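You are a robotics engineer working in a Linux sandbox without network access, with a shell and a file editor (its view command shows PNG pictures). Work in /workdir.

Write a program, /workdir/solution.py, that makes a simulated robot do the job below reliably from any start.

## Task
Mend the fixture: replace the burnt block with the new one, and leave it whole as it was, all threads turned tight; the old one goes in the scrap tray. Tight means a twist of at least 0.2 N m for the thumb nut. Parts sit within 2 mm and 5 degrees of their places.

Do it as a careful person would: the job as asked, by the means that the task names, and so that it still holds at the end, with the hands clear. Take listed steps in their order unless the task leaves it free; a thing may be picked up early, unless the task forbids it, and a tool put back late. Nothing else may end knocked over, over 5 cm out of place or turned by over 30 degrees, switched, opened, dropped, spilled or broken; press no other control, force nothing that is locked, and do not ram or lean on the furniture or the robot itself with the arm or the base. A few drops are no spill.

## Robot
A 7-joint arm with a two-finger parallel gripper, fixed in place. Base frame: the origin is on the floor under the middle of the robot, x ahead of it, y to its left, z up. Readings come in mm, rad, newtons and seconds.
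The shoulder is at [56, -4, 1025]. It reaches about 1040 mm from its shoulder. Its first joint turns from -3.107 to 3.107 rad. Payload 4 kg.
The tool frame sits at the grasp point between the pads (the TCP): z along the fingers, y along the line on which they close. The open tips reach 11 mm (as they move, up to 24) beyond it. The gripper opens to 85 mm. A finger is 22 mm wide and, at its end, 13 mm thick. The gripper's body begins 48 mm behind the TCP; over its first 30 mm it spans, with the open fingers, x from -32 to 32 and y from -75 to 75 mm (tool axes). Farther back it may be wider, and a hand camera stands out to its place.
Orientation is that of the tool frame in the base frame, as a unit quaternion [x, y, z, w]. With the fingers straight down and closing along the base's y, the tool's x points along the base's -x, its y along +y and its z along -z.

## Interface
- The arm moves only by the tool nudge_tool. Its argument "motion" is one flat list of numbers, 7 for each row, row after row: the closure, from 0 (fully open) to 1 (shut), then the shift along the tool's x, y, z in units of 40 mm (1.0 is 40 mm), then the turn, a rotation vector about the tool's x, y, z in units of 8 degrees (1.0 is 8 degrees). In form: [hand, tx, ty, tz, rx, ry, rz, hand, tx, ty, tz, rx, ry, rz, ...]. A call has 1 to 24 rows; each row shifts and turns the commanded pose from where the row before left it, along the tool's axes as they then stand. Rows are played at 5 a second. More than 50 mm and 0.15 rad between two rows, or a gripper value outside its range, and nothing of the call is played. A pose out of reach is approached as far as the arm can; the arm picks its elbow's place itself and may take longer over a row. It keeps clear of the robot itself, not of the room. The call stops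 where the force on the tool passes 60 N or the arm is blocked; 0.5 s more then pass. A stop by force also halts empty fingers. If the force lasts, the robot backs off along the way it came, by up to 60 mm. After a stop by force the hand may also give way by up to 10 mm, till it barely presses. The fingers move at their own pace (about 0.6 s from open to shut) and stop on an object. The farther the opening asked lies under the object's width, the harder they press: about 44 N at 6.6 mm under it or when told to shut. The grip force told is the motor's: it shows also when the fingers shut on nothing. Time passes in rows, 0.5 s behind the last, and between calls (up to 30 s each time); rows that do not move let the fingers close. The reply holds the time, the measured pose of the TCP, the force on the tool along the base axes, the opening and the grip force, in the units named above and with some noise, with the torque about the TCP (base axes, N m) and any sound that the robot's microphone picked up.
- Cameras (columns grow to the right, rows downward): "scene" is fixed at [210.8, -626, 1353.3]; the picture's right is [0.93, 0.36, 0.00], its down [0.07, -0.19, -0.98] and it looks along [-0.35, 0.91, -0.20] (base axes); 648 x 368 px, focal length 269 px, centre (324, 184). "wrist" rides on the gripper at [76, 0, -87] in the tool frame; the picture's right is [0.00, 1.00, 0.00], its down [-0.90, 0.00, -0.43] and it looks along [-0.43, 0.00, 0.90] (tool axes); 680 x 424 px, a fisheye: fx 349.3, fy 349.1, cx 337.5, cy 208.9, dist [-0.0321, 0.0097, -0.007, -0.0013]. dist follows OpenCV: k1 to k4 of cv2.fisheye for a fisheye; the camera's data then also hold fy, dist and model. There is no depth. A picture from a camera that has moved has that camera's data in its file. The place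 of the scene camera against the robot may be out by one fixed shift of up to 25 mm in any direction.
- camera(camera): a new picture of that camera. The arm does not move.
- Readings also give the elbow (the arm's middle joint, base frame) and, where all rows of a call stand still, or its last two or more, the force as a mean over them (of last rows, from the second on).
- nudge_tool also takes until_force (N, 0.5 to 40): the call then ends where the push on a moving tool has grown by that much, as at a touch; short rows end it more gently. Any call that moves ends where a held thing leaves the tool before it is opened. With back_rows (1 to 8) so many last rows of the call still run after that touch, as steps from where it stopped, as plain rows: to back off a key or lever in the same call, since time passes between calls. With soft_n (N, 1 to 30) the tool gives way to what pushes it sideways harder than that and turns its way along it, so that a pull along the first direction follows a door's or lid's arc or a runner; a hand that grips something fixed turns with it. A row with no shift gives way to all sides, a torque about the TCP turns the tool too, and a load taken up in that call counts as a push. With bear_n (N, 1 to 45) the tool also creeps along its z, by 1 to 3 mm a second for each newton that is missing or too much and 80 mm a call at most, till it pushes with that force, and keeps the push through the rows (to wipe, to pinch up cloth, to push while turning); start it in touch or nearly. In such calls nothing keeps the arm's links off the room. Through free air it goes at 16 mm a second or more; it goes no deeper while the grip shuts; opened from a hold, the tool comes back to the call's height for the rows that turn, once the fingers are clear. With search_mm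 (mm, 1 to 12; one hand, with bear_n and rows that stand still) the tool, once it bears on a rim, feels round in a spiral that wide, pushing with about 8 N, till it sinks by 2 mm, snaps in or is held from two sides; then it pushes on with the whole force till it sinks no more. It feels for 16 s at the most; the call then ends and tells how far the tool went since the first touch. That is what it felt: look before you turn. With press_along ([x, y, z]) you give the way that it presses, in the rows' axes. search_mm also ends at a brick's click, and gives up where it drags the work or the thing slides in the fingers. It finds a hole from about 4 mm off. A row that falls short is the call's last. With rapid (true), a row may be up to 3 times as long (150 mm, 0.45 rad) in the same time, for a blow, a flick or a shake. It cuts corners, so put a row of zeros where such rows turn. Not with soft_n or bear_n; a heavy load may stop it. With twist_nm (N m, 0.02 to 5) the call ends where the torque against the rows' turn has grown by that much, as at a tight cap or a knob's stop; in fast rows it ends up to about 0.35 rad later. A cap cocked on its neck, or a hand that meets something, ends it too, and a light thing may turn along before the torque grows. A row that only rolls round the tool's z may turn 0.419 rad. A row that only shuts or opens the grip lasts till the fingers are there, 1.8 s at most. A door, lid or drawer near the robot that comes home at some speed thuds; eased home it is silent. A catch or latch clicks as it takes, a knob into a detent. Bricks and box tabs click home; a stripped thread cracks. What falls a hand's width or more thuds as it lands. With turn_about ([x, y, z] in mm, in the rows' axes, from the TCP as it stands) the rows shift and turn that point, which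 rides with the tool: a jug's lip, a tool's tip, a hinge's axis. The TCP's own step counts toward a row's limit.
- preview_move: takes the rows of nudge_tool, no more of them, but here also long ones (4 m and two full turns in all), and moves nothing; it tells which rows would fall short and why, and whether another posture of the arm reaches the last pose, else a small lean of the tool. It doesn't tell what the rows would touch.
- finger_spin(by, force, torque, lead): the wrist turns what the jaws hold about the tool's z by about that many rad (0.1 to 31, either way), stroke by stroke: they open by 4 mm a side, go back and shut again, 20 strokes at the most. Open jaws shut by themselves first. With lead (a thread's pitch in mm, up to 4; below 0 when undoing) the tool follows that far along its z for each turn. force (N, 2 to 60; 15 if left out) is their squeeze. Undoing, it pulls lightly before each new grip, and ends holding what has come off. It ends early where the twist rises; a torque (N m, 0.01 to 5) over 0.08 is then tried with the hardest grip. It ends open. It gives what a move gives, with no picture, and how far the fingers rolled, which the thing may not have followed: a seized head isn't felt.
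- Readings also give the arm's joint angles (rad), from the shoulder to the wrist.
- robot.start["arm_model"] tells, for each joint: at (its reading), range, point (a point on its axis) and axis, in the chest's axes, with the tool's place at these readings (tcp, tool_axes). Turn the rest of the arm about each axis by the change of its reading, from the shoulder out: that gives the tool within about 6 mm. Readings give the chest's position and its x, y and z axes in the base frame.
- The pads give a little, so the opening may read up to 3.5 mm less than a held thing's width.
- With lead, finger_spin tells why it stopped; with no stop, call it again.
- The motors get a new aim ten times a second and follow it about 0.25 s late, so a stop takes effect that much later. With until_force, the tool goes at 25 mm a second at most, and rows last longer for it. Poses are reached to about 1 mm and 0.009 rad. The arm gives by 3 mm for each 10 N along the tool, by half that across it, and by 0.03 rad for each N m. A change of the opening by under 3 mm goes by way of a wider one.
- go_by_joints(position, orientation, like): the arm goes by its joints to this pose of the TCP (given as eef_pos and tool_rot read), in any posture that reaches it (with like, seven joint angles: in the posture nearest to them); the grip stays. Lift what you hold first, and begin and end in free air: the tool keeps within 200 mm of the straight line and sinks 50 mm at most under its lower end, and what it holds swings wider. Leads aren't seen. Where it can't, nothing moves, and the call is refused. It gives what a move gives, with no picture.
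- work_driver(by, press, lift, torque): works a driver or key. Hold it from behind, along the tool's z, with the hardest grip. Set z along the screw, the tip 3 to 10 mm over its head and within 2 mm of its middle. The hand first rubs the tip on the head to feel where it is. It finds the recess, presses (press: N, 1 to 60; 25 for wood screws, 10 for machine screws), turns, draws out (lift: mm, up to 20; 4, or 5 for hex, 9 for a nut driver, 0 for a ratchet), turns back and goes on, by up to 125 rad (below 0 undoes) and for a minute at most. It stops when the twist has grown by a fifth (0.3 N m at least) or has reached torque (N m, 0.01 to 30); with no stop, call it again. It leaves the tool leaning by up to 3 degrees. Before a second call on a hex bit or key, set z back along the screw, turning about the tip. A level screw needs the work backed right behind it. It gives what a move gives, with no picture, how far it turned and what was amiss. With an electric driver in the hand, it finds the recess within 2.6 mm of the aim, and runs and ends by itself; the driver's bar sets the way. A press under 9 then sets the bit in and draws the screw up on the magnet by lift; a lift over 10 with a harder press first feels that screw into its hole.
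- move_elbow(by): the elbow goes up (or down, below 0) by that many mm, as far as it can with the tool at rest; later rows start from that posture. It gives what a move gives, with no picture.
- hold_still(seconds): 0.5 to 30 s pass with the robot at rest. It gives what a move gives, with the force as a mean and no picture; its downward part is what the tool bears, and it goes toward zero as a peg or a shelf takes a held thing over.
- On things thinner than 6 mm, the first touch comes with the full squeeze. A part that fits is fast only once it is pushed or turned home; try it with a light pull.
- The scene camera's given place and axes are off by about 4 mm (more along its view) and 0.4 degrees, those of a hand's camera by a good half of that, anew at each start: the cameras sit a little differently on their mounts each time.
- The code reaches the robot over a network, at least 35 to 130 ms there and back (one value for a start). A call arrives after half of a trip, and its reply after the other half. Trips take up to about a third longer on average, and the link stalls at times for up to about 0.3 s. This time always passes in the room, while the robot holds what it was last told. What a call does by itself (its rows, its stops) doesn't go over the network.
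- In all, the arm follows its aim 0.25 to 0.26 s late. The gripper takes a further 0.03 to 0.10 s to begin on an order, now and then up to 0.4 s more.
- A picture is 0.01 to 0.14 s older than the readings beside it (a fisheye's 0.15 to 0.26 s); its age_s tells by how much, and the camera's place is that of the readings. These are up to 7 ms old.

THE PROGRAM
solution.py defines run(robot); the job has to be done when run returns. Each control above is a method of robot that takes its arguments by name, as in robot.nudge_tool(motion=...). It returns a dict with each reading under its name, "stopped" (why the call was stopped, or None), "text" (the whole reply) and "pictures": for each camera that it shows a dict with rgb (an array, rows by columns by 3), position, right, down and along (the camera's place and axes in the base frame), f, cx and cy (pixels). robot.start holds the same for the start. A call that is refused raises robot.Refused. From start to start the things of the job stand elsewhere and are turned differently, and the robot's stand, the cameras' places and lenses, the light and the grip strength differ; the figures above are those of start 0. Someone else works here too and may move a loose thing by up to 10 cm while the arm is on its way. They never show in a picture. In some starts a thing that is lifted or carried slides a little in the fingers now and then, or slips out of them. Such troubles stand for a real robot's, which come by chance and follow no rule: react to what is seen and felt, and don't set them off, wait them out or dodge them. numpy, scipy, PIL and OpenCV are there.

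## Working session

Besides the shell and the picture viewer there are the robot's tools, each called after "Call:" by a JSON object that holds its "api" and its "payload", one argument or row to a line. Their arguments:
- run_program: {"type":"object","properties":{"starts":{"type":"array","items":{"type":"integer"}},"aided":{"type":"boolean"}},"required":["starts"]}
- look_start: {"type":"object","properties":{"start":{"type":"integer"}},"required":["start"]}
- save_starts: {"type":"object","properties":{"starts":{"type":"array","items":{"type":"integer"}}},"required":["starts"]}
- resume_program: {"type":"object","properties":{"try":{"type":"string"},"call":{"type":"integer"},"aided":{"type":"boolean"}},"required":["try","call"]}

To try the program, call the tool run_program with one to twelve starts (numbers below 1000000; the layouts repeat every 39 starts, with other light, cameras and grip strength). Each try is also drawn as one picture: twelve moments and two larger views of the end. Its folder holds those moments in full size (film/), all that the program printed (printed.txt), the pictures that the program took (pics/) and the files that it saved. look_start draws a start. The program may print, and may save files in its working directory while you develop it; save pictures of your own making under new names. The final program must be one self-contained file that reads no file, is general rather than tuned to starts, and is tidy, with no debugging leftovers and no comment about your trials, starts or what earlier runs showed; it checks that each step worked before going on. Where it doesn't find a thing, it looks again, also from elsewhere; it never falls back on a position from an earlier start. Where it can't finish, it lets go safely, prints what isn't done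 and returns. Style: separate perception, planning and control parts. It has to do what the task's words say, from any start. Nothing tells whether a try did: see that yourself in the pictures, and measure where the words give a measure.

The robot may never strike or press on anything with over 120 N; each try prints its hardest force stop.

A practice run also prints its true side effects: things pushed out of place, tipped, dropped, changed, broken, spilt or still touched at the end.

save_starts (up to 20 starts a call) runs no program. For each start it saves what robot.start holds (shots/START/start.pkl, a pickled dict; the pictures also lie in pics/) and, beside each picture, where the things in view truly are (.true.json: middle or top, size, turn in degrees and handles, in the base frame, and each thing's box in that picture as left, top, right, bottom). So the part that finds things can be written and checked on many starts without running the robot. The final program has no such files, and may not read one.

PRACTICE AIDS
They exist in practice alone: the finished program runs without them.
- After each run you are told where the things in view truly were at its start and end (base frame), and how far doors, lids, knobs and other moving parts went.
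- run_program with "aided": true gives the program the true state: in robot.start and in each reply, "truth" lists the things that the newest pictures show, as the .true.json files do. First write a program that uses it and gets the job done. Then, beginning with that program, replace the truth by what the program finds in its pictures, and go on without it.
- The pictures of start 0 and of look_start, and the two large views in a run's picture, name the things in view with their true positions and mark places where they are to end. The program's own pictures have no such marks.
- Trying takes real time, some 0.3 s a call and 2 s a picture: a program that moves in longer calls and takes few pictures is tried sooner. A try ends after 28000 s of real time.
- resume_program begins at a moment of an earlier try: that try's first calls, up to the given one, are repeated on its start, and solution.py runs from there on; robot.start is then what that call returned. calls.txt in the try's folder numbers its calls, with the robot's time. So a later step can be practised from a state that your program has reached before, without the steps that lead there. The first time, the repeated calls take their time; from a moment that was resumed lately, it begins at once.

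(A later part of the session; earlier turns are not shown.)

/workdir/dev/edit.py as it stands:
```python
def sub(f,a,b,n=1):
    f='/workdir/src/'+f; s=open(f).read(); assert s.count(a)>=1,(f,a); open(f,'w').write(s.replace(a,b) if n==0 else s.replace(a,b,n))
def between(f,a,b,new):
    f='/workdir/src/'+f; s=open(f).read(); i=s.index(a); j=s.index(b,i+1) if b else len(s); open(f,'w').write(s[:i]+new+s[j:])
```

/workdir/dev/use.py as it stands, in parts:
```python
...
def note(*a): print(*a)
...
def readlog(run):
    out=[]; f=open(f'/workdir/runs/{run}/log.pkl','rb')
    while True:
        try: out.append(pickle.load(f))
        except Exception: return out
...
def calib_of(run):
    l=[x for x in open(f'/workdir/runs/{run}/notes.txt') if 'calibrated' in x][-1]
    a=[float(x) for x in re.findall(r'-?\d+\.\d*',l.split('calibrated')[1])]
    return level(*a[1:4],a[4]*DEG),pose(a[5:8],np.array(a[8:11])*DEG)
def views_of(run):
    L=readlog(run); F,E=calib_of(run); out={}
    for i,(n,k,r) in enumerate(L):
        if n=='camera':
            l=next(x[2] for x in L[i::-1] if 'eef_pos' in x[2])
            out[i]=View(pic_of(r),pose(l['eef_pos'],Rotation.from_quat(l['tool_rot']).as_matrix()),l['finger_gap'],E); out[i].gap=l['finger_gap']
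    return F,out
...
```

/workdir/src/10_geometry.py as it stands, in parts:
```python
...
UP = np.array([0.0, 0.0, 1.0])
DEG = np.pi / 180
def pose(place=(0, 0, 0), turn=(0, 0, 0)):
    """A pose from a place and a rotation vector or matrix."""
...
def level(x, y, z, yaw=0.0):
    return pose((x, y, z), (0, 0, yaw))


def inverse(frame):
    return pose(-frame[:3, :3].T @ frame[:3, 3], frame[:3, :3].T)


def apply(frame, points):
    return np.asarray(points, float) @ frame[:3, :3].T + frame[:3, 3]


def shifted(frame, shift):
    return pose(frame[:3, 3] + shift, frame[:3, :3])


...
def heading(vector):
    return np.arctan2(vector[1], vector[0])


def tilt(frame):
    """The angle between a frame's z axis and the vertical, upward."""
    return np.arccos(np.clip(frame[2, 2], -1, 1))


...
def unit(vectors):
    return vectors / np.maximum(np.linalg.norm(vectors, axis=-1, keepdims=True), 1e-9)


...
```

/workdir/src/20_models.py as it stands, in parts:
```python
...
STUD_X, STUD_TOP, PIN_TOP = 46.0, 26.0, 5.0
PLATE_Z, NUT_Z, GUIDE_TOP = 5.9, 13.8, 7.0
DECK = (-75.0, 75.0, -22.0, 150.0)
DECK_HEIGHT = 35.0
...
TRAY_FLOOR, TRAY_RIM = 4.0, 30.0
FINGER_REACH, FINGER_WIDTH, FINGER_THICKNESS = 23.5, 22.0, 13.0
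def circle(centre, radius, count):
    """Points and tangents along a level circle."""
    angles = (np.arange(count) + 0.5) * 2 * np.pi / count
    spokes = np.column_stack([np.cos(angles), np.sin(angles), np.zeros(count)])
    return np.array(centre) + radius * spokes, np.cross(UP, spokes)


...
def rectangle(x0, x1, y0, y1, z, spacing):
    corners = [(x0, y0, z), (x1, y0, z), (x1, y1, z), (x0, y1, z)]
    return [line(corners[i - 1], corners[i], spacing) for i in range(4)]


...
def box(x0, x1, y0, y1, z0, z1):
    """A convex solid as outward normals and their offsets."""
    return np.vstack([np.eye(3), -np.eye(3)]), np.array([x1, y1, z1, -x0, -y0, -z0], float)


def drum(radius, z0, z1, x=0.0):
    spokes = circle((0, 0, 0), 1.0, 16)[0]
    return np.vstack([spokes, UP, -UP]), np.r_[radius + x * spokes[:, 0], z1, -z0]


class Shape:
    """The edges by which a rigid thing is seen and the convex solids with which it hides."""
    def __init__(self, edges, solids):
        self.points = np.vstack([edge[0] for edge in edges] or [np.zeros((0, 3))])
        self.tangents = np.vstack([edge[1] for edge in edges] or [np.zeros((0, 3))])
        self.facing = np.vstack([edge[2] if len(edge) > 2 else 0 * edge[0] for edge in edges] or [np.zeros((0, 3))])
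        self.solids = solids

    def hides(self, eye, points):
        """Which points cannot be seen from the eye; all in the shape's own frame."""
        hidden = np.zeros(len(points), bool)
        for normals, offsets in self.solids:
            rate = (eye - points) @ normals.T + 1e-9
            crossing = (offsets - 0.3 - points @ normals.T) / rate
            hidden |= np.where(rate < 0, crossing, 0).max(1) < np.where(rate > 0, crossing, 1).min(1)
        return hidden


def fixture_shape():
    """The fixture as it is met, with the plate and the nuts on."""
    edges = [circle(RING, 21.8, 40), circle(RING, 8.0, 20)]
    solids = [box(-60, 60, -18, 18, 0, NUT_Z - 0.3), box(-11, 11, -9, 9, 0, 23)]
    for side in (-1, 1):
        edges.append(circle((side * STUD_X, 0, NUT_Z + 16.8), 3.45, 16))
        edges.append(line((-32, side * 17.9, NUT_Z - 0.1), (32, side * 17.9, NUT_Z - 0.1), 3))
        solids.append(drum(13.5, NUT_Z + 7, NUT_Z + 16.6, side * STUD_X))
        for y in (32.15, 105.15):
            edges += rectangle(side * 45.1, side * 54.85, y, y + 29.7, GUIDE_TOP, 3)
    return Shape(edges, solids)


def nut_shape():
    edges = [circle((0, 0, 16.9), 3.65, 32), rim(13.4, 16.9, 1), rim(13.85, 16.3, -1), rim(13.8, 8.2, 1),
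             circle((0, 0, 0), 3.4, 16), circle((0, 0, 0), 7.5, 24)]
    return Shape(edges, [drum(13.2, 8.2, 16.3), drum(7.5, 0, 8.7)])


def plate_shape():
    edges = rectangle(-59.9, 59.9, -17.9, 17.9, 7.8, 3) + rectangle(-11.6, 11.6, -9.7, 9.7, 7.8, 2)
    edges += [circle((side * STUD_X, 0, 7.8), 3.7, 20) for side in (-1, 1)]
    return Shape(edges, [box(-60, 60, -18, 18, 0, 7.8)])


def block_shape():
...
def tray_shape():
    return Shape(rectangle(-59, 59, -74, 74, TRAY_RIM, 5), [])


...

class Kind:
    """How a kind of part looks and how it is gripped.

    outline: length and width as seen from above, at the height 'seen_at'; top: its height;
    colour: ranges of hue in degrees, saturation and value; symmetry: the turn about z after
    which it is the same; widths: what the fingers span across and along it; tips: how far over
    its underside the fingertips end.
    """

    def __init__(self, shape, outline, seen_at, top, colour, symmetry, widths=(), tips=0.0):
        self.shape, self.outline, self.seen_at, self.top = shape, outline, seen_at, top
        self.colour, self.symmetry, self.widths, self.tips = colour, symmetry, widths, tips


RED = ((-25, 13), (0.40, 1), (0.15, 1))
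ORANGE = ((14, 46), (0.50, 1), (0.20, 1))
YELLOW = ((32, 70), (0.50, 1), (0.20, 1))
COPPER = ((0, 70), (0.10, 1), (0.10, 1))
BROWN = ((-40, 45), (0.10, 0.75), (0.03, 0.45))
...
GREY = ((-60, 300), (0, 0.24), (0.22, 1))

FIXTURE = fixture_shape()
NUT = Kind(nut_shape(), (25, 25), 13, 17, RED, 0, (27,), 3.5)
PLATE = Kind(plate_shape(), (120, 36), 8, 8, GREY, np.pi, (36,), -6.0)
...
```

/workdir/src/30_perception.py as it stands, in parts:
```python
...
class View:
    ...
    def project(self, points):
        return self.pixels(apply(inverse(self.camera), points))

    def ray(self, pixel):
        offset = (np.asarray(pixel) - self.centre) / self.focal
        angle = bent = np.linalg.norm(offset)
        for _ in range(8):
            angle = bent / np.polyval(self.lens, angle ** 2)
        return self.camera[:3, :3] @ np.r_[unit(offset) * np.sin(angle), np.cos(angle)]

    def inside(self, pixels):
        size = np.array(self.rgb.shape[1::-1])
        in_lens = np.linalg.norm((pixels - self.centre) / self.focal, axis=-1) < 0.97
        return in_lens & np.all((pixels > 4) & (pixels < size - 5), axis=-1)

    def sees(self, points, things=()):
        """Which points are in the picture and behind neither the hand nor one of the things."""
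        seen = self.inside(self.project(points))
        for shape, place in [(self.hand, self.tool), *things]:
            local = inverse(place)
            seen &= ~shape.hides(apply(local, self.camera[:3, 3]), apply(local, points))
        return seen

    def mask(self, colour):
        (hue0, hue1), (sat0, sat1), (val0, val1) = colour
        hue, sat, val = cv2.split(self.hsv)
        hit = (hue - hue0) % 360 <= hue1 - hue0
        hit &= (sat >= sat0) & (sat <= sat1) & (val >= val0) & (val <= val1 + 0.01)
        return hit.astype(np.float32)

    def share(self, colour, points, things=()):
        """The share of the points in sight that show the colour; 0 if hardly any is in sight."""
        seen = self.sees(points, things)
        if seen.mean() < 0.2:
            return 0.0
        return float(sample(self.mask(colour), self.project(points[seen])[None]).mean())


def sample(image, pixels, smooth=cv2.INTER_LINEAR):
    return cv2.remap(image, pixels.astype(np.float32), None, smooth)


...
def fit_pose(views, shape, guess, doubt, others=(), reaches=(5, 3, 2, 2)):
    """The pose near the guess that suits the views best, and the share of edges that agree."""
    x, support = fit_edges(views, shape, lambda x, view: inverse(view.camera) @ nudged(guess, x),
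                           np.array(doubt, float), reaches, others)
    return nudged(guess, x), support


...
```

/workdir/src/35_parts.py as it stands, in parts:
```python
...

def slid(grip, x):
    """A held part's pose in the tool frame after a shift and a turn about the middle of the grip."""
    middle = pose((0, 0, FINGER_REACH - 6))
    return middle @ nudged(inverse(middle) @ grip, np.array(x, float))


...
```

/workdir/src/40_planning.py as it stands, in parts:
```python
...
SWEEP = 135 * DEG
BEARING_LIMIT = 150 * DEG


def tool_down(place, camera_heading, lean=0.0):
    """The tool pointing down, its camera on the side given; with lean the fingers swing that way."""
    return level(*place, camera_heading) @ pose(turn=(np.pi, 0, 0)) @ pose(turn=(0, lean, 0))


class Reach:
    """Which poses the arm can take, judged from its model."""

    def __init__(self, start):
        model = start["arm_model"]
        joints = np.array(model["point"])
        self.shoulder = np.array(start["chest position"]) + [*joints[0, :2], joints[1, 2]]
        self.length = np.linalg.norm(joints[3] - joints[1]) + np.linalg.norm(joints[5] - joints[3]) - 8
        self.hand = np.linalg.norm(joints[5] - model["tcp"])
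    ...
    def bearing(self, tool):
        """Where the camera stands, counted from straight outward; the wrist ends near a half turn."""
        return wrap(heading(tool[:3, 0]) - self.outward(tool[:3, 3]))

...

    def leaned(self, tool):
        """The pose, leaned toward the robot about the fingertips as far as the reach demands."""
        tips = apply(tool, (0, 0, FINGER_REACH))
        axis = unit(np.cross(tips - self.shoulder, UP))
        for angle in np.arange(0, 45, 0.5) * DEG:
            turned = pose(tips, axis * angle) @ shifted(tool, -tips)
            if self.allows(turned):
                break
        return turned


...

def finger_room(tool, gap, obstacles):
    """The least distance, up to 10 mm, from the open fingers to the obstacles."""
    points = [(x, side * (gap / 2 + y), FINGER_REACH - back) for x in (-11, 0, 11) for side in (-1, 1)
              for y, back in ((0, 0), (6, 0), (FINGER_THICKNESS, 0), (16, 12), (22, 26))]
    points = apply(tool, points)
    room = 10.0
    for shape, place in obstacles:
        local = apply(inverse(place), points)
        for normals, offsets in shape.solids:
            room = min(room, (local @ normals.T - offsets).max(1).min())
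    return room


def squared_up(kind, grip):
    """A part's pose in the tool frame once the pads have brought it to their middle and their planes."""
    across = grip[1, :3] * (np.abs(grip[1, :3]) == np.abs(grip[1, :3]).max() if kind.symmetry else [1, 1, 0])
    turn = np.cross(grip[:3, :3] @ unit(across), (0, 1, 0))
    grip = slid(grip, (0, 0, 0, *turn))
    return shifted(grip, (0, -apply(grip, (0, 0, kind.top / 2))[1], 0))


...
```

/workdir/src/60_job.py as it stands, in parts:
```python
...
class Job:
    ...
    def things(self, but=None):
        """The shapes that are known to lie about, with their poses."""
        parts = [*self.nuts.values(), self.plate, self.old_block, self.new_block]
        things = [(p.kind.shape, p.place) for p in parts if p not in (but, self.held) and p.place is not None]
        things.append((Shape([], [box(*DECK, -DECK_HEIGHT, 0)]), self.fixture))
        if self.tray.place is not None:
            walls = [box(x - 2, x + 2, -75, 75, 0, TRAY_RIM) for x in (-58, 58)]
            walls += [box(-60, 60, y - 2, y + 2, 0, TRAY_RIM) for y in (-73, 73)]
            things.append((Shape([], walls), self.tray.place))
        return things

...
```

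View /tmp/a.png

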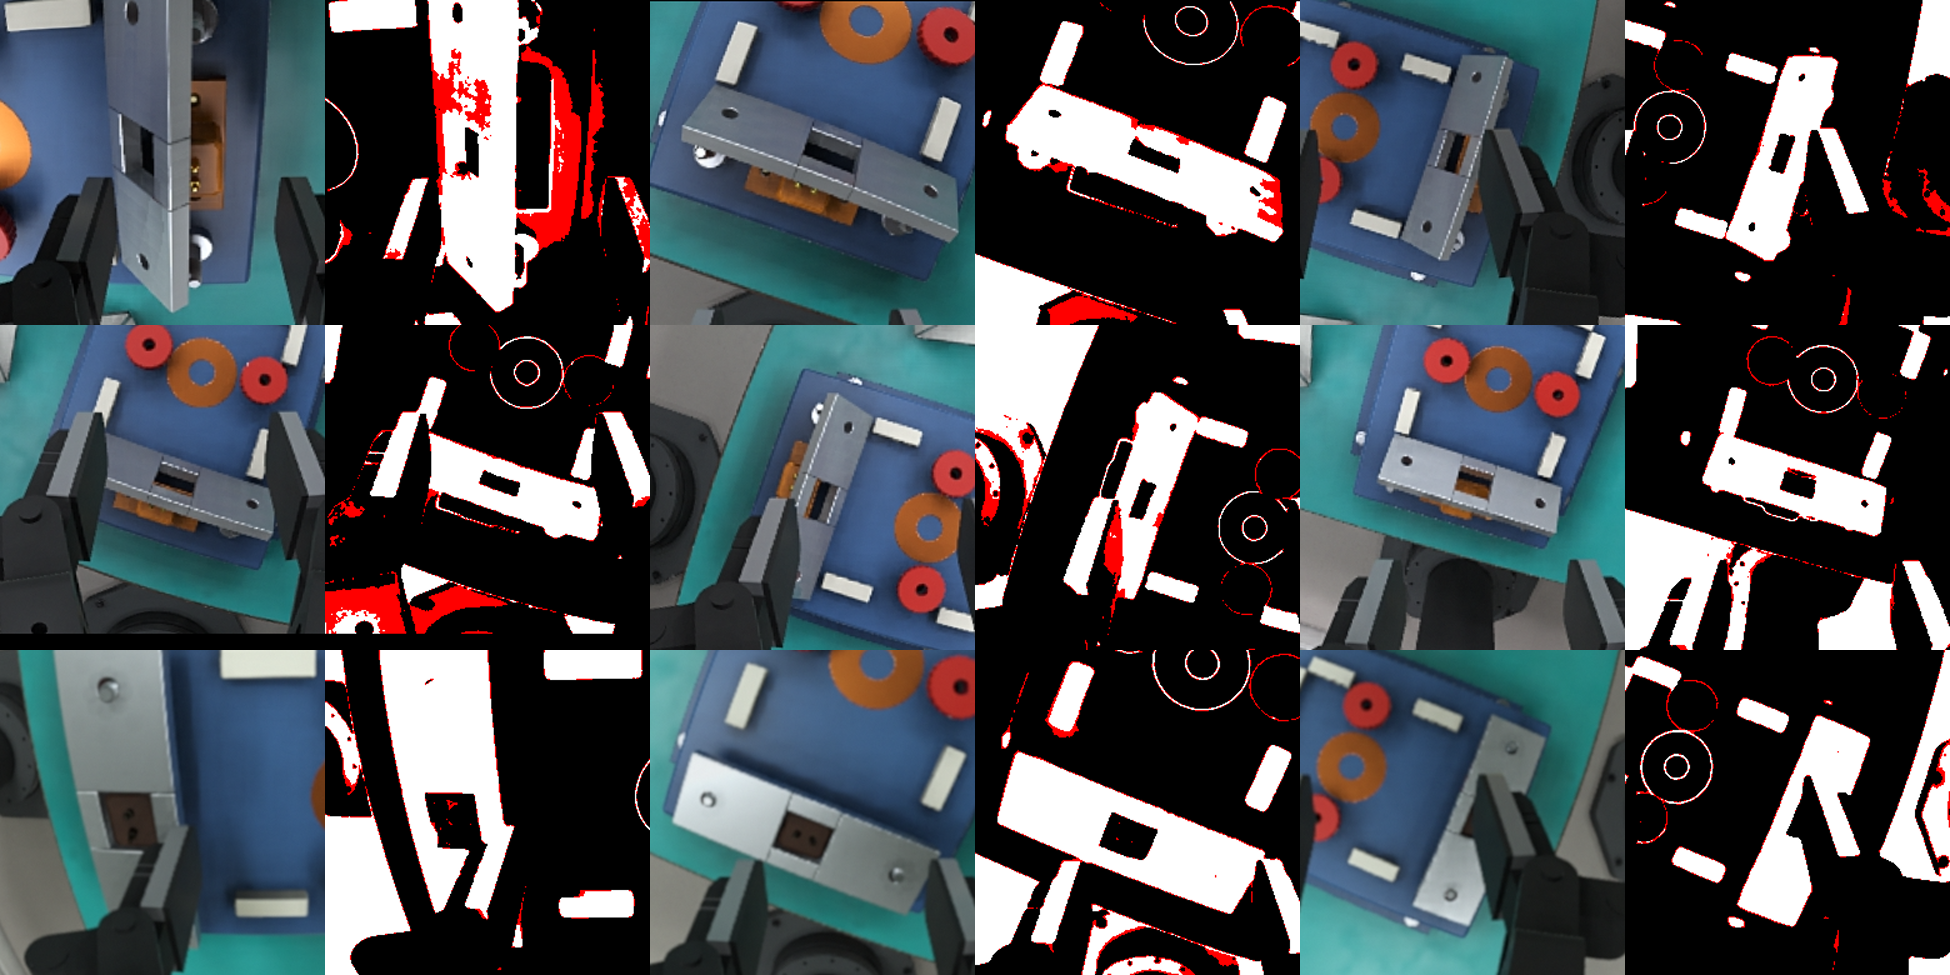

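```bash
cd /workdir; cp -r src dev/src_018; cat > /tmp/e.py <<'E'
exec(open('/workdir/dev/edit.py').read())
sub('20_models.py','''        return hidden


def fixture_shape''','''        return hidden

    def skin(self):
        """Points about 1 mm apart on the outside of a part's solids, and their normals."""
        grid = np.mgrid[-60:61, -18:19, 0:27].reshape(3, -1).T
        depth, outward = np.full(len(grid), np.inf), np.zeros(grid.shape)
        for normals, offsets in self.solids:
            heights = grid @ normals.T - offsets
            nearer = heights.max(1) < depth
            depth[nearer], outward[nearer] = heights.max(1)[nearer], normals[heights.argmax(1)[nearer]]
        outer = np.abs(depth + 0.4) < 0.5
        return (grid - depth[:, None] * outward)[outer], outward[outer]


def fixture_shape''')
between('30_perception.py','    def ray(self, pixel):','    def inside','''    def ray(self, pixels):
        offset = (np.asarray(pixels) - self.centre) / self.focal
        angle = bent = np.minimum(np.linalg.norm(offset, axis=-1, keepdims=True), 1.2)
        for _ in range(8):
            angle = bent / np.polyval(self.lens, angle ** 2)
        return np.concatenate([unit(offset) * np.sin(angle), np.cos(angle)], axis=-1) @ self.camera[:3, :3].T

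''')
sub('35_parts.py','''def slid(grip, x):''','''def evidence(view, kind, height, others):
    """A picture that is 1 where the kind's colour shows, -1 elsewhere and 0 where that height is hidden."""
    rows, columns = view.rgb.shape[:2]
    pixels = np.stack(np.meshgrid(np.arange(2, columns, 4), np.arange(2, rows, 4)), axis=-1)
    rays, eye = view.ray(pixels.reshape(-1, 2)), view.camera[:3, 3]
    seen = view.sees(eye + rays * (height - eye[2]) / np.minimum(rays[:, 2:], -0.1), others)
    seen = cv2.resize(seen.reshape(pixels.shape[:2]).astype(np.float32), (columns, rows))
    return cv2.GaussianBlur((2 * view.mask(kind.colour) - 1) * seen, (0, 0), 1.5)


def outline_poses(views, kind, near, others):
    """Poses of any slope near a point whose outlines cover the kind's colour in all views, best first."""
    chance = np.random.default_rng(0)
    points, normals = kind.shape.skin()
    middle, some = points.mean(0), chance.choice(len(points), 250)
    pictures = [evidence(view, kind, near[2], others) for view in views]

    def scores(places, turns):
        axes = turns.as_matrix().transpose(0, 2, 1)
        spots, faces = (points[some] - middle) @ axes + places[:, None], normals[some] @ axes
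        areas = [np.abs(faces @ unit(places - view.camera[:3, 3])[:, :, None])[..., 0] for view in views]
        return sum((sample(picture, view.project(spots)) * area).mean(1)
                   for view, picture, area in zip(views, pictures, areas))

    places, turns = near + chance.normal(0, 8, (4000, 3)), Rotation.from_quat(chance.normal(size=(4000, 4)))
    kept = np.argsort(-scores(places, turns))[:40]
    for stride in np.geomspace(1, 0.05, 16):
        parents = np.repeat(kept, 24)
        strides = stride * np.tile(np.linspace(0, 1, 24), len(kept))[:, None]
        places = places[parents] + 6 * strides * chance.normal(size=(len(parents), 3))
        turns = Rotation.from_rotvec(0.4 * strides * chance.normal(size=(len(parents), 3))) * turns[parents]
        marks = scores(places, turns)
        kept = marks.reshape(-1, 24).argmax(1) + 24 * np.arange(len(kept))
    outline_poses.marks = np.sort(marks[kept])[::-1]  # dev
    return [pose(places[i], turns[i].as_matrix()) @ pose(-middle) for i in kept[np.argsort(-marks[kept])]]


def slid(grip, x):''')
E
python3 /tmp/e.py; cat > /tmp/v.py <<'E'
exec(open('/workdir/dev/use.py').read())
import time
def desc(F,p):
    l=inverse(F)@p; e=Rotation.from_matrix(l[:3,:3]).as_euler('xyz',degrees=True); return f"{l[:3,3]} {e}"
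ims=[]
for run,ks,near in (('017_start48',(226,230,233),(5,12,8)),('017_start48',(236,239,226),(0,0,8)),('017_start47',(174,177,181),(3,-2,8))):
    F,V=views_of(run); vs=[V[k] for k in ks]
    t=time.time(); P=outline_poses(vs,PLATE,apply(F,near),[]); print(run,time.time()-t,outline_poses.marks)
    for p in P[:8]:
        q,s=fit_pose(vs,PLATE.shape,p,(3,3,3,.08,.08,.08)); print(desc(F,p),'->',desc(F,q),round(s,2))
E
python3 /tmp/v.py
```

```text
017_start48 4.215428829193115 [1.57 1.56 1.55 1.53 1.53 1.52 1.51 1.51 1.51 1.51 1.48 1.48 1.48 1.48 1.48 1.47 1.47 1.47 1.46 1.46 1.46 1.45 1.44 1.44 1.44 1.44 1.43 1.43 1.42 1.41 1.39 1.38 1.38
 1.34 1.33 1.33 1.32 1.32 1.3  1.21]
[  4.93  12.37 -14.45] [159.84   2.26  -1.16] -> [  4.96  13.   -13.04] [158.75   1.47  -0.98] 0.53
[  2.46   9.57 -25.08] [-6.34  6.07 -1.2 ] -> [  4.53   8.46 -31.37] [-6.57  2.74 -1.17] 0.41
[  3.51  11.45 -10.93] [172.15   1.54  -1.63] -> [  3.49  10.69 -10.86] [171.91   1.49  -2.18] 0.28
[  1.09  11.62 -24.42] [ -25.37    9.73 -179.69] -> [  1.37  11.14 -21.26] [ -25.8     8.28 -179.07] 0.29
[  1.51  11.55 -23.8 ] [-27.67   8.19 179.85] -> [  1.86  11.1  -21.76] [ -25.97    7.22 -179.29] 0.28
[ 4.87  9.03 -1.19] [-149.36    6.49   -1.09] -> [4.93 9.94 0.45] [-148.15    1.36   -0.91] 0.94
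[  1.44  13.14 -19.65] [22.33 -4.24 -1.53] -> [  2.44  13.15 -15.15] [13.27  7.23 -1.75] 0.37
[ 8.27 15.51 -9.46] [-134.62   -2.95  179.57] -> [  7.04  16.9  -10.7 ] [-135.11  -11.2   178.61] 0.45
017_start48 3.7329466342926025 [1.48 1.46 1.46 1.45 1.44 1.44 1.44 1.43 1.43 1.43 1.42 1.42 1.41 1.41 1.39 1.39 1.38 1.38 1.38 1.37 1.37 1.37 1.37 1.36 1.36 1.36 1.36 1.36 1.35 1.34 1.34 1.34 1.34
 1.34 1.34 1.34 1.32 1.3  1.28 1.23]
[3.87 8.74 2.15] [ 38.81   3.56 179.58] -> [ 5.25 10.26 10.25] [ 38.39  -0.23 179.02] 0.64
[ 5.38 10.5  11.17] [ 50.25  -0.54 179.06] -> [ 5.43 11.84 14.18] [ 51.77   0.21 179.11] 0.96
[ 5.89  7.94 -0.68] [ 39.04   0.47 179.76] -> [5.81 9.62 5.02] [ 39.75   3.14 179.3 ] 0.47
[ 3.8  16.49 10.37] [-129.4     1.58  179.45] -> [ 3.83 17.89  9.77] [-129.32   -0.03  179.07] 0.78
[3.11 9.91 4.26] [-178.45    0.71  177.65] -> [ 3.12 10.25  9.45] [177.6   -0.13 179.04] 1.0
[ 3.87 15.96  7.32] [-132.72   -0.19  178.95] -> [ 3.8  17.28  8.34] [-131.51    3.   -179.48] 0.75
[2.71 9.9  2.66] [-175.13    2.71  177.51] -> [ 2.66 10.48  9.93] [179.41   0.08 179.1 ] 1.0
[ 3.31 10.14 -1.08] [-169.84    4.92  177.54] -> [3.32 8.12 0.59] [-169.71    0.91  179.25] 0.53
017_start47 4.063810110092163 [1.49 1.49 1.49 1.48 1.48 1.48 1.48 1.48 1.48 1.48 1.48 1.48 1.47 1.47 1.47 1.46 1.46 1.45 1.45 1.45 1.44 1.44 1.44 1.44 1.43 1.43 1.43 1.43 1.42 1.42 1.42 1.4  1.4
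 1.38 1.38 1.38 1.37 1.37 1.36 1.31]
[-2.89 -1.94  8.67] [155.75   0.78   0.04] -> [-0.71  1.21 19.3 ] [148.22   0.08  -0.13] 0.93
[ 1.46 -4.47  5.92] [-19.28   3.81  -1.27] -> [-0.37 -3.24 10.06] [-17.58  -1.11   0.09] 0.53
[-1.71 -0.8  16.67] [161.55   1.41   0.16] -> [-1.1   0.48 17.99] [162.06  -0.08  -0.13] 0.82
[-3.09 -3.46  3.05] [-0.54  2.22 -0.62] -> [-0.58 -0.15 14.41] [ 1.97  0.11 -0.01] 0.94
[-3.41 -4.02  2.43] [-16.     4.39  -0.37] -> [-0.48 -2.5  11.57] [-14.39  -1.74   0.17] 0.52
[-2.54 -0.68 16.53] [162.75   0.15   0.32] -> [-1.62  0.62 18.14] [160.53  -4.12   0.47] 0.92
[-2.34 -1.43  6.24] [ 8.23 -0.41  0.17] -> [-0.57 -0.12 14.43] [ 2.17  0.13 -0.01] 0.94
[-2.2  -5.53  7.36] [-175.89    4.57   -1.5 ] -> [-0.46 -2.68 21.82] [-163.16    4.45   -0.98] 0.69
```

```bash
cd /workdir; cat > /tmp/e.py <<'E'
exec(open('/workdir/dev/edit.py').read())
# ---- models
sub('20_models.py','''def nut_shape():''','''def bare_fixture_shape():
    """The deck with its guides, studs, collars and pins."""
    solids = [box(*DECK, -DECK_HEIGHT, 0), box(-45, 45, 135, 145, 0, GUIDE_TOP)]
    for side in (-1, 1):
        solids += [box(side * 50 - 5, side * 50 + 5, y, y + 30, 0, GUIDE_TOP) for y in (32, 105)]
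        solids += [drum(3, 0, STUD_TOP, side * STUD_X), drum(8, 0, PLATE_Z - 0.3, side * STUD_X),
                   drum(1.8, 0, PIN_TOP, side * 19)]
    return Shape([], solids)


def nut_shape():''')
sub('20_models.py','''    edges += [circle((side * STUD_X, 0, 7.8), 3.7, 20) for side in (-1, 1)]
''','''    edges += rectangle(-59.9, 59.9, -17.9, 17.9, 0.1, 3)
    edges += [circle((side * STUD_X, 0, 7.8), 3.7, 20) for side in (-1, 1)]
''')
sub('20_models.py','''    return Shape(rectangle(-59, 59, -74, 74, TRAY_RIM, 5), [])
''','''    walls = [box(x - 2, x + 2, -75, 75, 0, TRAY_RIM) for x in (-58, 58)]
    return Shape([], walls + [box(-60, 60, y - 2, y + 2, 0, TRAY_RIM) for y in (-73, 73)])
''')
between('20_models.py','class Kind:','RED = ','''class Kind:
    """How a kind of part looks and how it is gripped.

    outline: length and width as seen from above, at the height 'seen_at'; top: its height;
    colour: ranges of hue in degrees, saturation and value; symmetry: the turn about z after
    which it is the same; widths: what the fingers span across and along it; tips: how far over
    its underside the fingertips end; settles: the slope at which it may be let go.
    """

    def __init__(self, shape, outline, seen_at, top, colour, symmetry, widths=(), tips=0.0, settles=0.0):
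        self.shape, self.outline, self.seen_at, self.top = shape, outline, seen_at, top
        self.colour, self.symmetry, self.widths, self.tips = colour, symmetry, widths, tips
        self.settles = settles
        self.skin, self.normals = shape.skin()


''')
between('20_models.py','FIXTURE = fixture_shape()',None,'''FIXTURE, BARE_FIXTURE = fixture_shape(), bare_fixture_shape()
NUT = Kind(nut_shape(), (25, 25), 13, 17, RED, 0, (27,), 3.5, 12 * DEG)
PLATE = Kind(plate_shape(), (120, 36), 8, 8, GREY, np.pi, (36,), -6.0, 8 * DEG)
NEW_BLOCK = Kind(block_shape(), (52, 22), 6, 26, ORANGE, np.pi, (18, 22), 7.5, 25 * DEG)
OLD_BLOCK = Kind(block_shape(), (52, 22), 6, 26, BROWN, np.pi, (18, 22), 7.5, np.pi)
TRAY = Kind(tray_shape(), (120, 150), TRAY_RIM, TRAY_RIM, YELLOW, np.pi)

''')
# ---- perception
sub('35_parts.py','''    points, normals = kind.shape.skin()
    middle, some = points.mean(0), chance.choice(len(points), 250)
''','''    middle, some = kind.skin.mean(0), chance.choice(len(kind.skin), 250)
''')
sub('35_parts.py','(points[some] - middle) @ axes + places[:, None], normals[some] @ axes','(kind.skin[some] - middle) @ axes + places[:, None], kind.normals[some] @ axes')
sub('35_parts.py','''def slid(grip, x):''','''def find_lying(views, kind, near, others):
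    """The pose of a part that lies near a point in any way at all, or None."""
    def merit(place):
        colour = np.median([view.share(kind.colour, apply(place, kind.skin[::20]), others) for view in views])
        return colour

    fits = [fit_pose(views, kind.shape, place, (2, 2, 2, 0.06, 0.06, 0.06), others)
            for place in outline_poses(views, kind, near, others)[:6]]
    note("lying", outline_poses.marks[:6], [(round(s, 2), round(merit(p), 2), round(tilt(p) / DEG)) for p, s in fits])
    place, support = max(fits, key=lambda fit: fit[1])
    if support < 0.45 or merit(place) < 0.7:
        return None
    return place @ pose((0, 0, kind.top), (np.pi, 0, 0)) if kind is PLATE and tilt(place) > np.pi / 2 else place


def slid(grip, x):''')
# ---- planning
sub('40_planning.py','''    def leaned(self, tool):''','''    def is_easy(self, tool):
        """Whether a slanted pose is well within what the wrist and the elbow can do."""
        span = np.linalg.norm(apply(tool, (0, 0, -self.hand)) - self.shoulder)
        pointing = tool[:2, 2] @ unit((tool[:3, 3] - self.shoulder)[:2])
        return 330 < span < self.length and pointing > -0.3 and abs(self.bearing(tool)) < SWEEP

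    def leaned(self, tool):''')
between('40_planning.py','def finger_room','def squared_up','''def hand_points(gap):
    """Points on the outside of the fingers, the gripper's body and the camera, in the tool frame."""
    section = ((0, 0), (4, 0), (9, 0), (FINGER_THICKNESS, 0), (0, 8), (0, 16), (16, 12), (22, 26), (30, 45))
    points = [(x, side * (gap / 2 + y), FINGER_REACH - back)
              for x in np.linspace(-0.5, 0.5, 5) * FINGER_WIDTH for side in (-1, 1) for y, back in section]
    points += [(x, y, -48) for x in (-32, 32) for y in range(-75, 76, 15)]
    return np.array(points + [(100, y, -70) for y in range(-30, 31, 15)])


def finger_room(tool, gap, obstacles):
    """The least distance, up to 10 mm, from the hand at this opening to the obstacles."""
    points = apply(tool, hand_points(gap))
    room = 10.0
    for shape, place in obstacles:
        local = apply(inverse(place), points)
        for normals, offsets in shape.solids:
            room = min(room, (local @ normals.T - offsets).max(1).min())
    return room


def slants():
    """Turns that slant a tool which points down; its camera must not come low."""
    return [pose(turn=(0, pitch * DEG, 0)) @ pose(turn=(roll * DEG, 0, 0))
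            for pitch in range(-25, 51, 5) for roll in range(-20, 21, 5)]


def contact(kind, grip):
    """How the pads meet a part with this pose in the tool frame, or None if they do not hold it.

    Gives the middle and the width of what is between them, how far within their edges they
    touch it, and the angle by which the two touches are askew.
    """
    points = apply(grip, kind.skin)
    points = points[(np.abs(points[:, 0]) < FINGER_WIDTH / 2 + 1.5) & (points[:, 2] < FINGER_REACH + 1.5)]
    if len(points) < 50:
        return None
    ends = points[:, 1].min(), points[:, 1].max()
    touches = np.array([points[np.abs(points[:, 1] - end) < 0.8].mean(0) for end in ends])
    inset = min(FINGER_WIDTH / 2 - np.abs(touches[:, 0]).max(), FINGER_REACH - touches[:, 2].max())
    skew = np.arccos(unit(touches[1] - touches[0])[1])
    return (np.mean(ends), np.ptp(ends), inset, skew) if inset > 1.5 and skew < 25 * DEG and np.ptp(ends) < 60 else None


def righting(kind, grip, width):
    """The slanted tool that lets a held part go best, and by how much it is then still too steep."""
    tools = np.array([tool_down((0, 0, 0), 0.0) @ slant for slant in SLANTS])
    ups = tools[:, 2, :3].T
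    overhang = (apply(grip, kind.skin[::10]) @ ups).min(0) - (hand_points(width + 9) @ ups).min(0)
    steep = np.maximum(np.arccos(np.clip(grip[:3, 2] @ ups, -1, 1)) - kind.settles, 0)
    best = np.argmin(steep + 0.2 * np.arccos(-ups[2].clip(-1, 1)) + 0.1 * np.maximum(overhang - 6, 0))
    return tools[best], steep[best]


def plan_pinch(kind, place, obstacles, reach):
    """The best way to grip a part that does not lie upright, as (tool pose, width), or None."""
    chance, middle, ways = np.random.default_rng(0), apply(place, kind.skin.mean(0)), []
    for _ in range(6000):
        spoke = chance.integers(4) * np.pi / 2 if kind.symmetry else chance.uniform(0, 2 * np.pi)
        axis = place[:3, :3] @ (np.cos(spoke), np.sin(spoke), 0)
        roll = np.arcsin(np.clip(axis[2], -1, 1)) * min(chance.uniform(0, 2), 1)
        slant = pose(turn=(-roll, 0, 0)) @ pose(turn=(0, chance.uniform(-25, 50) * DEG, 0))
        offset = chance.normal(0, kind.outline[0] / 5), 0, chance.uniform(-8, 20) - FINGER_REACH
        tool = tool_down(middle, heading(axis) + np.pi / 2) @ slant @ pose(offset)
        met = abs(roll) < 25 * DEG and reach.is_easy(tool) and contact(kind, inverse(tool) @ place)
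        if not met:
            continue
        centre, width, inset, skew = met
        tool = tool @ pose((0, centre, 0))
        room = min(finger_room(tool, width + spare, obstacles) for spare in (0, 9))
        if room > 0.5:
            steep = righting(kind, inverse(tool) @ place, width)[1]
            cost = 8 * steep + 6 * skew + np.arccos(-tool[2, 2]) + 0.05 * abs(offset[0]) - min(inset, 5) - min(room, 2.5)
            ways.append((cost, tool, width))
    note("pinches", len(ways))
    return min(ways, key=lambda way: way[0])[1:] if ways else None


def plan_lay_out(kind, grip, width, rest, obstacles, reach):
    """The tool pose that brings a pinched part to a flat place, as upright as may be."""
    tool = righting(kind, grip, width)[0]
    points = apply(tool @ grip, kind.skin)
    tool = shifted(tool, -np.r_[points[:, :2].mean(0), points[:, 2].min()])
    lengthwise = heading((tool @ grip)[:3, 0])
    yaws = np.arange(0, 360, 180 if kind is PLATE else 15) * DEG
    tools = [rest @ level(0, 0, 0, yaw - lengthwise) @ tool for yaw in yaws]
    return max(tools, key=lambda way: 10 * reach.is_easy(way) - 0.3 * abs(reach.bearing(way))
               + min(finger_room(shifted(way, 8 * UP), width + 9, obstacles), 5))


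''')
sub('40_planning.py','''def slants():
    """Turns that slant a tool which points down; its camera must not come low."""
    return [pose(turn=(0, pitch * DEG, 0)) @ pose(turn=(roll * DEG, 0, 0))
            for pitch in range(-25, 51, 5) for roll in range(-20, 21, 5)]


''','')
sub('40_planning.py','''class Reach:''','''def slanted(place, camera_heading, lean, roll):
    """The tool leaned and also rolled, so that one finger comes lower than the other."""
    return tool_down(place, camera_heading) @ pose(turn=(roll, 0, 0)) @ pose(turn=(0, lean, 0))


class Reach:''')
sub('40_planning.py','''np.array([tool_down((0, 0, 0), 0.0) @ slant for slant in SLANTS])
    ups = tools[:, 2, :3].T''','''SLANTS
    ups = tools[:, 2, :3].T''')
sub('40_planning.py','''class Reach:''','''SLANTS = np.array([slanted((0, 0, 0), 0, lean, roll) for lean in np.linspace(*LEAN_RANGE, 16)
                   for roll in np.linspace(-ROLL_LIMIT, ROLL_LIMIT, 11)])


class Reach:''')
sub('40_planning.py','''    tools = SLANTS
    ups = tools[:, 2, :3].T''','''    ups = SLANTS[:, 2, :3].T''')
sub('40_planning.py','return tools[best], steep[best]','return SLANTS[best], steep[best]')
sub('40_planning.py','''BEARING_LIMIT = 150 * DEG
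''','''BEARING_LIMIT = 150 * DEG
LEAN_RANGE, ROLL_LIMIT = (-25 * DEG, 50 * DEG), 25 * DEG
''')
sub('40_planning.py','''        slant = pose(turn=(-roll, 0, 0)) @ pose(turn=(0, chance.uniform(-25, 50) * DEG, 0))
''','')
sub('40_planning.py','''tool_down(middle, heading(axis) + np.pi / 2) @ slant @ pose(offset)
        met = abs(roll) < 25 * DEG''','''slanted(middle, heading(axis) + np.pi / 2, chance.uniform(*LEAN_RANGE), -roll) @ pose(offset)
        met = abs(roll) < ROLL_LIMIT''')
E
python3 /tmp/e.py; cat > /tmp/v.py <<'E'
exec(open('/workdir/dev/use.py').read())
import time
print(tool_down((0,0,0),0,20*DEG))
t=slanted((0,0,0),0,0,-20*DEG); print(t)
print([len(k.skin) for k in (NUT,PLATE,NEW_BLOCK,TRAY)])
L=readlog('017_start48'); reach=Reach(L[0][2]); F,E=calib_of('017_start48')
def desc(F,p):
    l=inverse(F)@p; e=Rotation.from_matrix(l[:3,:3]).as_euler('xyz',degrees=True); return f"{l[:3,3]} {e}"
bench=(Shape([],[box(-2000,2000,-2000,2000,-100,-35)]),F)
def rest(kind,R,x,y,z0):
    p=pose((x,y,0),Rotation.from_euler('xyz',R,degrees=True).as_matrix()); p[2,3]=z0-apply(p,kind.skin)[:,2].min(); return F@p
for name,kind,P,obs,rs in (('plate',PLATE,rest(PLATE,(-50,0,0),5,12,0),[(NEW_BLOCK.shape,F)],F@pose((0,50,7))),('plate30',PLATE,rest(PLATE,(-12,0,0),5,25,0),[(NEW_BLOCK.shape,F)],F@pose((0,50,7))),
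   ('block',NEW_BLOCK,rest(NEW_BLOCK,(98,0,20),150,12,-35),[],F@pose((150,50,-35))),('block',NEW_BLOCK,rest(NEW_BLOCK,(98,0,100),150,12,-35),[],F@pose((150,50,-35))),
   ('nut',NUT,rest(NUT,(90,0,20),0,90,0),[],F@pose((36,88,0))),('nut',NUT,rest(NUT,(180,0,20),0,90,0),[],F@pose((36,88,0)))):
    obs=obs+[(BARE_FIXTURE,F),bench]
    t=time.time(); r=plan_pinch(kind,P,obs,reach); print(name,time.time()-t)
    if r:
        tool,w=r; g=inverse(tool)@P; print(' tool',desc(F,tool),w,contact(kind,g),finger_room(tool,w+9,obs))
        T=plan_lay_out(kind,g,w,rs,obs,reach); print(' lay',desc(F,T),'part',desc(F,T@g),tilt(T@g)/DEG,reach.is_easy(T),finger_room(T,w+9,obs))
E
python3 /tmp/v.py
```

```text
[[ 0.94  0.    0.34  0.  ]
 [ 0.   -1.   -0.    0.  ]
 [ 0.34  0.   -0.94  0.  ]
 [ 0.    0.    0.    1.  ]]
[[ 1.    0.    0.    0.  ]
 [ 0.   -0.94 -0.34  0.  ]
 [ 0.    0.34 -0.94  0.  ]
 [ 0.    0.    0.    1.  ]]
[2244, 10826, 4218, 4218]
pinches 0
plate 3.945556163787842
pinches 0
plate30 10.74601411819458
pinches 364
block 5.131026744842529
 tool [153.18   3.26  -6.16] [180.   -31.06 110.  ] 51.99999999999999 (np.float64(2.842170943040401e-14), np.float64(51.99999999999999), np.float64(7.134253466816922), np.float64(0.0)) 3.0377390383365537
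 lay [159.48  59.48 -10.37] [180.  25.  45.] part [153.11  53.11 -27.65] [ 41.94   0.   -45.  ] 41.94202375367728 True -1.3192804158996978
pinches 1048
block 9.23442816734314
 tool [164.64  14.58  -4.62] [180.    21.93  10.  ] 52.000000000000014 (np.float64(0.0), np.float64(52.000000000000014), np.float64(5.529127872468177), np.float64(0.0)) 4.476008718761818
 lay [158.01  36.13 -10.24] [180. -50. 120.] part [151.45  47.49 -30.17] [  26.07    0.   -150.  ] 26.06994437936545 True 1.2237973457756652
pinches 192
nut 4.533774375915527
 tool [ 7.43 69.43 28.81] [179.69 -46.77 110.23] 26.882107714224617 (np.float64(3.9968028886505635e-14), np.float64(26.882107714224617), np.float64(5.809685228280898), np.float64(0.03372074100798608)) 4.586457065672448
 lay [43.62 95.67 27.77] [180.   25.   45.2] part [38.15 90.17  2.19] [ 18.23   0.07 -45.  ] 18.22994040185012 True 1.8011368502219511
pinches 166
nut 9.617906093597412
 tool [ 0.74 90.87 26.85] [180.    23.87  49.65] 26.691016642410002 (np.float64(0.0), np.float64(26.691016642410002), np.float64(2.2399401384585254), np.float64(0.009911834675175651)) 0.9045443550038499
 lay [35.45 68.8  21.06] [172.25 -49.74  96.05] part [35.78 78.62 17.06] [-124.83  -61.02   30.  ] 106.06508978212018 True -5.066298723262207
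```

```bash
cd /workdir; cat > /tmp/e.py <<'E'
exec(open('/workdir/dev/edit.py').read())
between('40_planning.py','def contact(','def squared_up','''def contact(kind, grip):
    """How the pads meet a part that has this pose in the tool frame.

    Gives the middle and the width of what is between them, how far within their edges they
    touch it, and the angle by which the two touches are askew.
    """
    points = apply(grip, kind.skin)
    insets = np.minimum(FINGER_WIDTH / 2 - np.abs(points[:, 0]), FINGER_REACH - points[:, 2])
    points, insets = points[insets > -1.5], insets[insets > -1.5]
    if len(points) < 50:
        return 0.0, 0.0, -10.0, 0.0
    ends = points[:, 1].min(), points[:, 1].max()
    touches = [np.abs(points[:, 1] - end) < 0.7 for end in ends]
    skew = np.arccos(unit(points[touches[1]].mean(0) - points[touches[0]].mean(0))[1])
    return np.mean(ends), np.ptp(ends), min(insets[touch].max() for touch in touches), skew


def righting(kind, grip, width):
    """The slanted tool that lets a held part go best, and by how much that is then still too steep."""
    ups = SLANTS[:, 2, :3].T
    overhang = (apply(grip, kind.skin[::20]) @ ups).min(0) - (hand_points(width + 9) @ ups).min(0)
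    steep = np.maximum(np.arccos(np.clip(grip[:3, 2] @ ups, -1, 1)) - kind.settles, 0)
    best = np.argmin(steep + 0.2 * np.arccos(-ups[2].clip(-1, 1)) + 0.1 * np.maximum(overhang - 5, 0))
    return SLANTS[best], steep[best]


def plan_pinch(kind, place, obstacles, reach):
    """The best way to grip a part that does not lie upright, as (tool pose, opening), or None."""
    def judge(choice):
        spoke, aligned, lean, along, depth = choice
        spoke = np.round(spoke / (np.pi / 2)) * np.pi / 2 if kind.symmetry else spoke
        axis = place[:3, :3] @ (np.cos(spoke), np.sin(spoke), 0)
        roll = np.clip(-np.arcsin(np.clip(axis[2], -1, 1)) * min(aligned, 1), -ROLL_LIMIT, ROLL_LIMIT)
        tool = slanted(middle, heading(axis) + np.pi / 2, lean, roll) @ pose((along, 0, depth - FINGER_REACH))
        centre, width, inset, skew = contact(kind, inverse(tool) @ place)
        tool = tool @ pose((0, centre, 0))
        if inset < -1 or width > 60 or not reach.is_easy(tool):
            return 1e3, choice, None
        room = min(finger_room(tool, width + spare, obstacles) for spare in (0, 8))
        lack = max(0.4 - room, 0) + max(1.5 - inset, 0) + max(skew / DEG - 24, 0) / 4
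        cost = 8 * righting(kind, inverse(tool) @ place, width)[1] + 6 * skew + 1.5 * np.arccos(-tool[2, 2])
        cost += 5 * lack + 0.05 * abs(along) - min(inset, 5) - min(room, 2)
        return cost, choice, None if lack else (tool, width + 8)

    chance, middle = np.random.default_rng(0), apply(place, kind.skin.mean(0))
    low = np.array([0, 0, LEAN_RANGE[0], -kind.outline[0] / 2, -8])
    high = np.array([2 * np.pi, 2, LEAN_RANGE[1], kind.outline[0] / 2, 20])
    ways = sorted(map(judge, chance.uniform(low, high, (2500, 5))), key=lambda way: way[0])[:12]
    for stride in np.geomspace(0.12, 0.01, 8):
        broods = [np.clip(chance.normal(way[1], stride * (high - low), (25, 5)), low, high) for way in ways]
        ways = [min([way, *map(judge, brood)], key=lambda way: way[0]) for way, brood in zip(ways, broods)]
    note("pinches", [(round(w[0], 1), w[2] is not None) for w in ways])
    return next((way[2] for way in sorted(ways, key=lambda way: way[0]) if way[2]), None)


def plan_upending(place, obstacles, reach):
    """For a steeply leaning plate: a pinch whose closing stands it on its low edge.

    Gives the tool pose, the opening and the plate's pose once it stands, or None.
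    """
    side = -np.sign(place[2, 1])
    pivot = apply(place, (0, side * 18, 0))
    stood = level(*pivot, heading(place[:3, 0])) @ pose(turn=(-side * np.pi / 2, 0, 0)) @ pose((0, -side * 18, 0))
    high_corner = apply(place, (0, -side * 18, 0))
    opening = 2 * np.hypot(*(high_corner - pivot)[:2]) + 18
    tools = [tool_down(np.r_[apply(stood, (along, 0, 4))[:2], high_corner[2] - depth + FINGER_REACH],
                       heading(place[:3, 0]) + half)
             for along in sorted(range(-36, 37, 2), key=abs) for depth in (12, 9, 6) for half in (0, np.pi)]
    for tool in filter(reach.is_easy, tools):
        if min(finger_room(tool, gap, obstacles) for gap in np.linspace(8, opening, 6)) > 1.5:
            return tool, opening, stood
    return None


def plan_lay_out(kind, grip, width, rest, obstacles, reach, bearing):
    """The tool pose that brings a pinched part to a flat place, as upright as may be."""
    tool = righting(kind, grip, width)[0]
    points = apply(tool @ grip, kind.skin)
    tool = shifted(tool, -np.r_[points[:, :2].mean(0), points[:, 2].min()])
    lengthwise = heading((tool @ grip)[:3, 0])
    yaws = np.arange(0, 360, 180 if kind is PLATE else 15) * DEG
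    tools = [rest @ level(0, 0, 0, yaw - lengthwise) @ tool for yaw in yaws]
    return max(tools, key=lambda way: 10 * reach.is_easy(way) - 0.5 * abs(reach.bearing(way) - bearing)
               + min(finger_room(shifted(way, 8 * UP), width + 9, obstacles), 5))


''')
sub('20_models.py','''        self.solids = solids

''','''        self.solids = solids

    def distance(self, points):
        """About how far the nearest of the points is from the solids; below 0 if it is inside."""
        return min((points @ normals.T - offsets).max(1).min() for normals, offsets in self.solids)

''')
between('40_planning.py','''    room = 10.0
    for shape, place in obstacles:''','def contact(','''    return min(10, *(shape.distance(apply(inverse(place), points)) for shape, place in obstacles))


''')
E
python3 /tmp/e.py; cat > /tmp/v.py <<'E'
exec(open('/workdir/dev/use.py').read())
import time
L=readlog('017_start48'); reach=Reach(L[0][2]); F,E=calib_of('017_start48')
def desc(F,p):
    l=inverse(F)@p; e=Rotation.from_matrix(l[:3,:3]).as_euler('xyz',degrees=True); return f"{l[:3,3]} {e}"
bench=(Shape([],[box(-2000,2000,-2000,2000,-100,-35)]),F)
def rest(kind,R,x,y,z0):
    p=pose((x,y,0),Rotation.from_euler('xyz',R,degrees=True).as_matrix()); p[2,3]=z0-apply(p,kind.skin)[:,2].min(); return F@p
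B=[(NEW_BLOCK.shape,F)]; G=F@pose((0,50,7))
for name,kind,P,obs,rs in (('plate',PLATE,rest(PLATE,(-50,0,0),5,12,0),B,G),('plate',PLATE,rest(PLATE,(-32,0,0),5,16,7),B,G),('plate',PLATE,rest(PLATE,(-20,0,0),0,24,7),B,G),('plate',PLATE,rest(PLATE,(19,0,0),0,28.5,0),B,G),
   ('block',NEW_BLOCK,rest(NEW_BLOCK,(98,0,20),150,12,-35),[],F@pose((150,50,-35))),
   ('nut',NUT,rest(NUT,(90,0,20),0,90,0),[],F@pose((36,88,0))),('nut',NUT,rest(NUT,(180,0,20),0,90,0),[],F@pose((36,88,0)))):
    obs=obs+[(BARE_FIXTURE,F),bench]
    t=time.time(); r=plan_pinch(kind,P,obs,reach); print(name,desc(F,P),time.time()-t)
    if r:
        tool,w=r; g=inverse(tool)@P; print(' tool',desc(F,tool),w,np.array(contact(kind,g)),finger_room(tool,w,obs)); w-=8
    elif kind is PLATE:
        r=plan_upending(P,obs,reach)
        if r: tool,o,st=r; g=inverse(tool)@st; w=8; print(' upend',desc(F,tool),o,desc(F,st))
    if r:
        T=plan_lay_out(kind,g,w,rs,obs,reach,reach.bearing(tool)); print(' lay',desc(F,T),'part',desc(F,T@g),tilt(T@g)/DEG,reach.is_easy(T),finger_room(T,w+9,obs))
E
python3 /tmp/v.py | sed 's/np.float64//g'
```

```text
pinches [((8.4), False), ((9.0), False), ((9.2), False), ((14.0), False), ((8.5), False), ((9.7), False), ((7.4), False), ((14.1), False), ((12.0), False), ((8.5), False), ((10.1), False), ((7.4), False)]
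plate [ 5.   12.   13.79] [-50.   0.   0.] 13.014799118041992
 upend [ 5.   27.57 45.08] [180.   0.   0.] 64.28070789743083 [ 5.   23.57 18.  ] [-90.   0.   0.]
 lay [-0.   38.73 49.54] [-155.    0.    0.] part [ 0.   46.55 23.31] [-65.   0.   0.] 64.99999999999997 True 10
pinches [((-4.4), True), ((-3.8), True), ((-3.7), True), ((-5.3), True), ((-4.0), True), ((-4.6), True), ((-4.3), True), ((-4.9), True), ((-5.1), True), ((-3.9), True), ((-4.0), True), ((-4.2), True)]
plate [ 5.   16.   16.54] [-32.   0.   0.] 12.7497878074646
 tool [18.1  23.4  36.92] [161.97  11.53  -3.72] 44.61181497428092 [ 0.   36.61  4.99  0.12] 2.1198627134237995
 lay [10.85 46.78 38.57] [-169.96    4.92    2.11] part [ 0.46 49.72 15.65] [-4.27 -7.   -0.  ] 8.198097468546672 True 1.5396581312635362
pinches [((-6.3), True), ((-5.1), True), ((-5.5), True), ((-5.4), True), ((-6.1), True), ((-5.5), True), ((-6.2), True), ((-6.3), True), ((-6.3), True), ((-6.3), True), ((-4.6), True), ((-5.1), True)]
plate [-0.   24.   13.16] [-20.   0.   0.] 13.984025478363037
 tool [ 5.25 32.9  37.61] [-159.88   -6.04  177.79] 44.0 [ 0.   36.    5.02  0.  ] 2.5341900987268673
 lay [ 2.74 50.   40.16] [180.   0. 180.] part [ 0.43 50.   13.71] [-0.   -6.42  0.  ] 6.423963910240729 True 5.499999999999886
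pinches [((-2.4), True), ((0.2), False), ((2.1), False), ((5.0), False), ((-1.3), True), ((0.8), False), ((3.8), False), ((3.1), False), ((-1.1), True), ((-0.0), False), ((10.6), False), ((0.4), True)]
plate [-0.   28.5   5.86] [19.  0. -0.] 13.28116488456726
 tool [36.88 27.36 26.69] [180.   -24.18 180.  ] 44.317645802775516 [ 0.   36.32  4.99  0.18] 0.7489685302836051
 lay [34.05 56.06 41.62] [-159.35  -14.08  171.6 ] part [ 0.57 49.92 16.38] [-1.24 -8.62  0.  ] 8.706764799619135 True 5.417500945963866
pinches [((-3.7), True), ((-3.7), True), ((-3.7), True), ((-3.6), True), ((-3.7), True), ((-3.7), True), ((-3.7), True), ((-3.7), True), ((-3.5), True), ((-3.7), True), ((-3.7), True), ((-3.7), True)]
block [150.    12.   -23.27] [98.  0. 20.] 10.696805238723755
 tool [155.67  -3.58  -6.84] [180.   -30.46 110.  ] 59.999999999999986 [ 0.   52.    8.29  0.  ] 2.3300537470202016
 lay [142.57  54.29  -4.58] [180.  25. 150.] part [146.15  52.23 -27.56] [42.54  0.   60.  ] 42.54334289988705 True 4.469655855482188
pinches [((-5.3), True), ((-5.2), True), ((-5.3), True), ((-5.3), True), ((-5.3), True), ((-5.3), True), ((-5.1), True), ((-5.3), True), ((-5.3), True), ((-5.3), True), ((-5.3), True), ((-5.3), True)]
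nut [ 0.   90.   13.44] [90.  0. 20.] 14.350029230117798
 tool [ 9.3  64.45 28.06] [180. -50. 110.] 34.882297479998556 [ 0.   26.88  6.82  0.  ] 4.532422929200152
 lay [27.67 92.81 31.86] [180.  25. 150.] part [33.81 89.26  1.81] [15.  0. 60.] 14.999999999999995 True 1.2398018354700753
pinches [((7.9), True), ((7.8), True), ((7.6), True), ((7.7), True), ((7.7), True), ((8.7), True), ((7.9), True), ((8.0), True), ((7.9), True), ((7.9), True), ((7.9), True), ((8.5), True)]
nut [ 0.  90.  16.3] [180.   0.  20.] 12.594348192214966
 tool [ 2.03 93.36 36.02] [180.    23.05  58.85] 23.138584489599953 [-0.   15.14  4.62  0.02] 10
 lay [12.76 73.5  25.91] [150.48 -46.04  63.01] part [28.29 82.63 16.98] [-132.65  -66.15  -15.  ] 105.90297438440761 True -4.776107776365507
```

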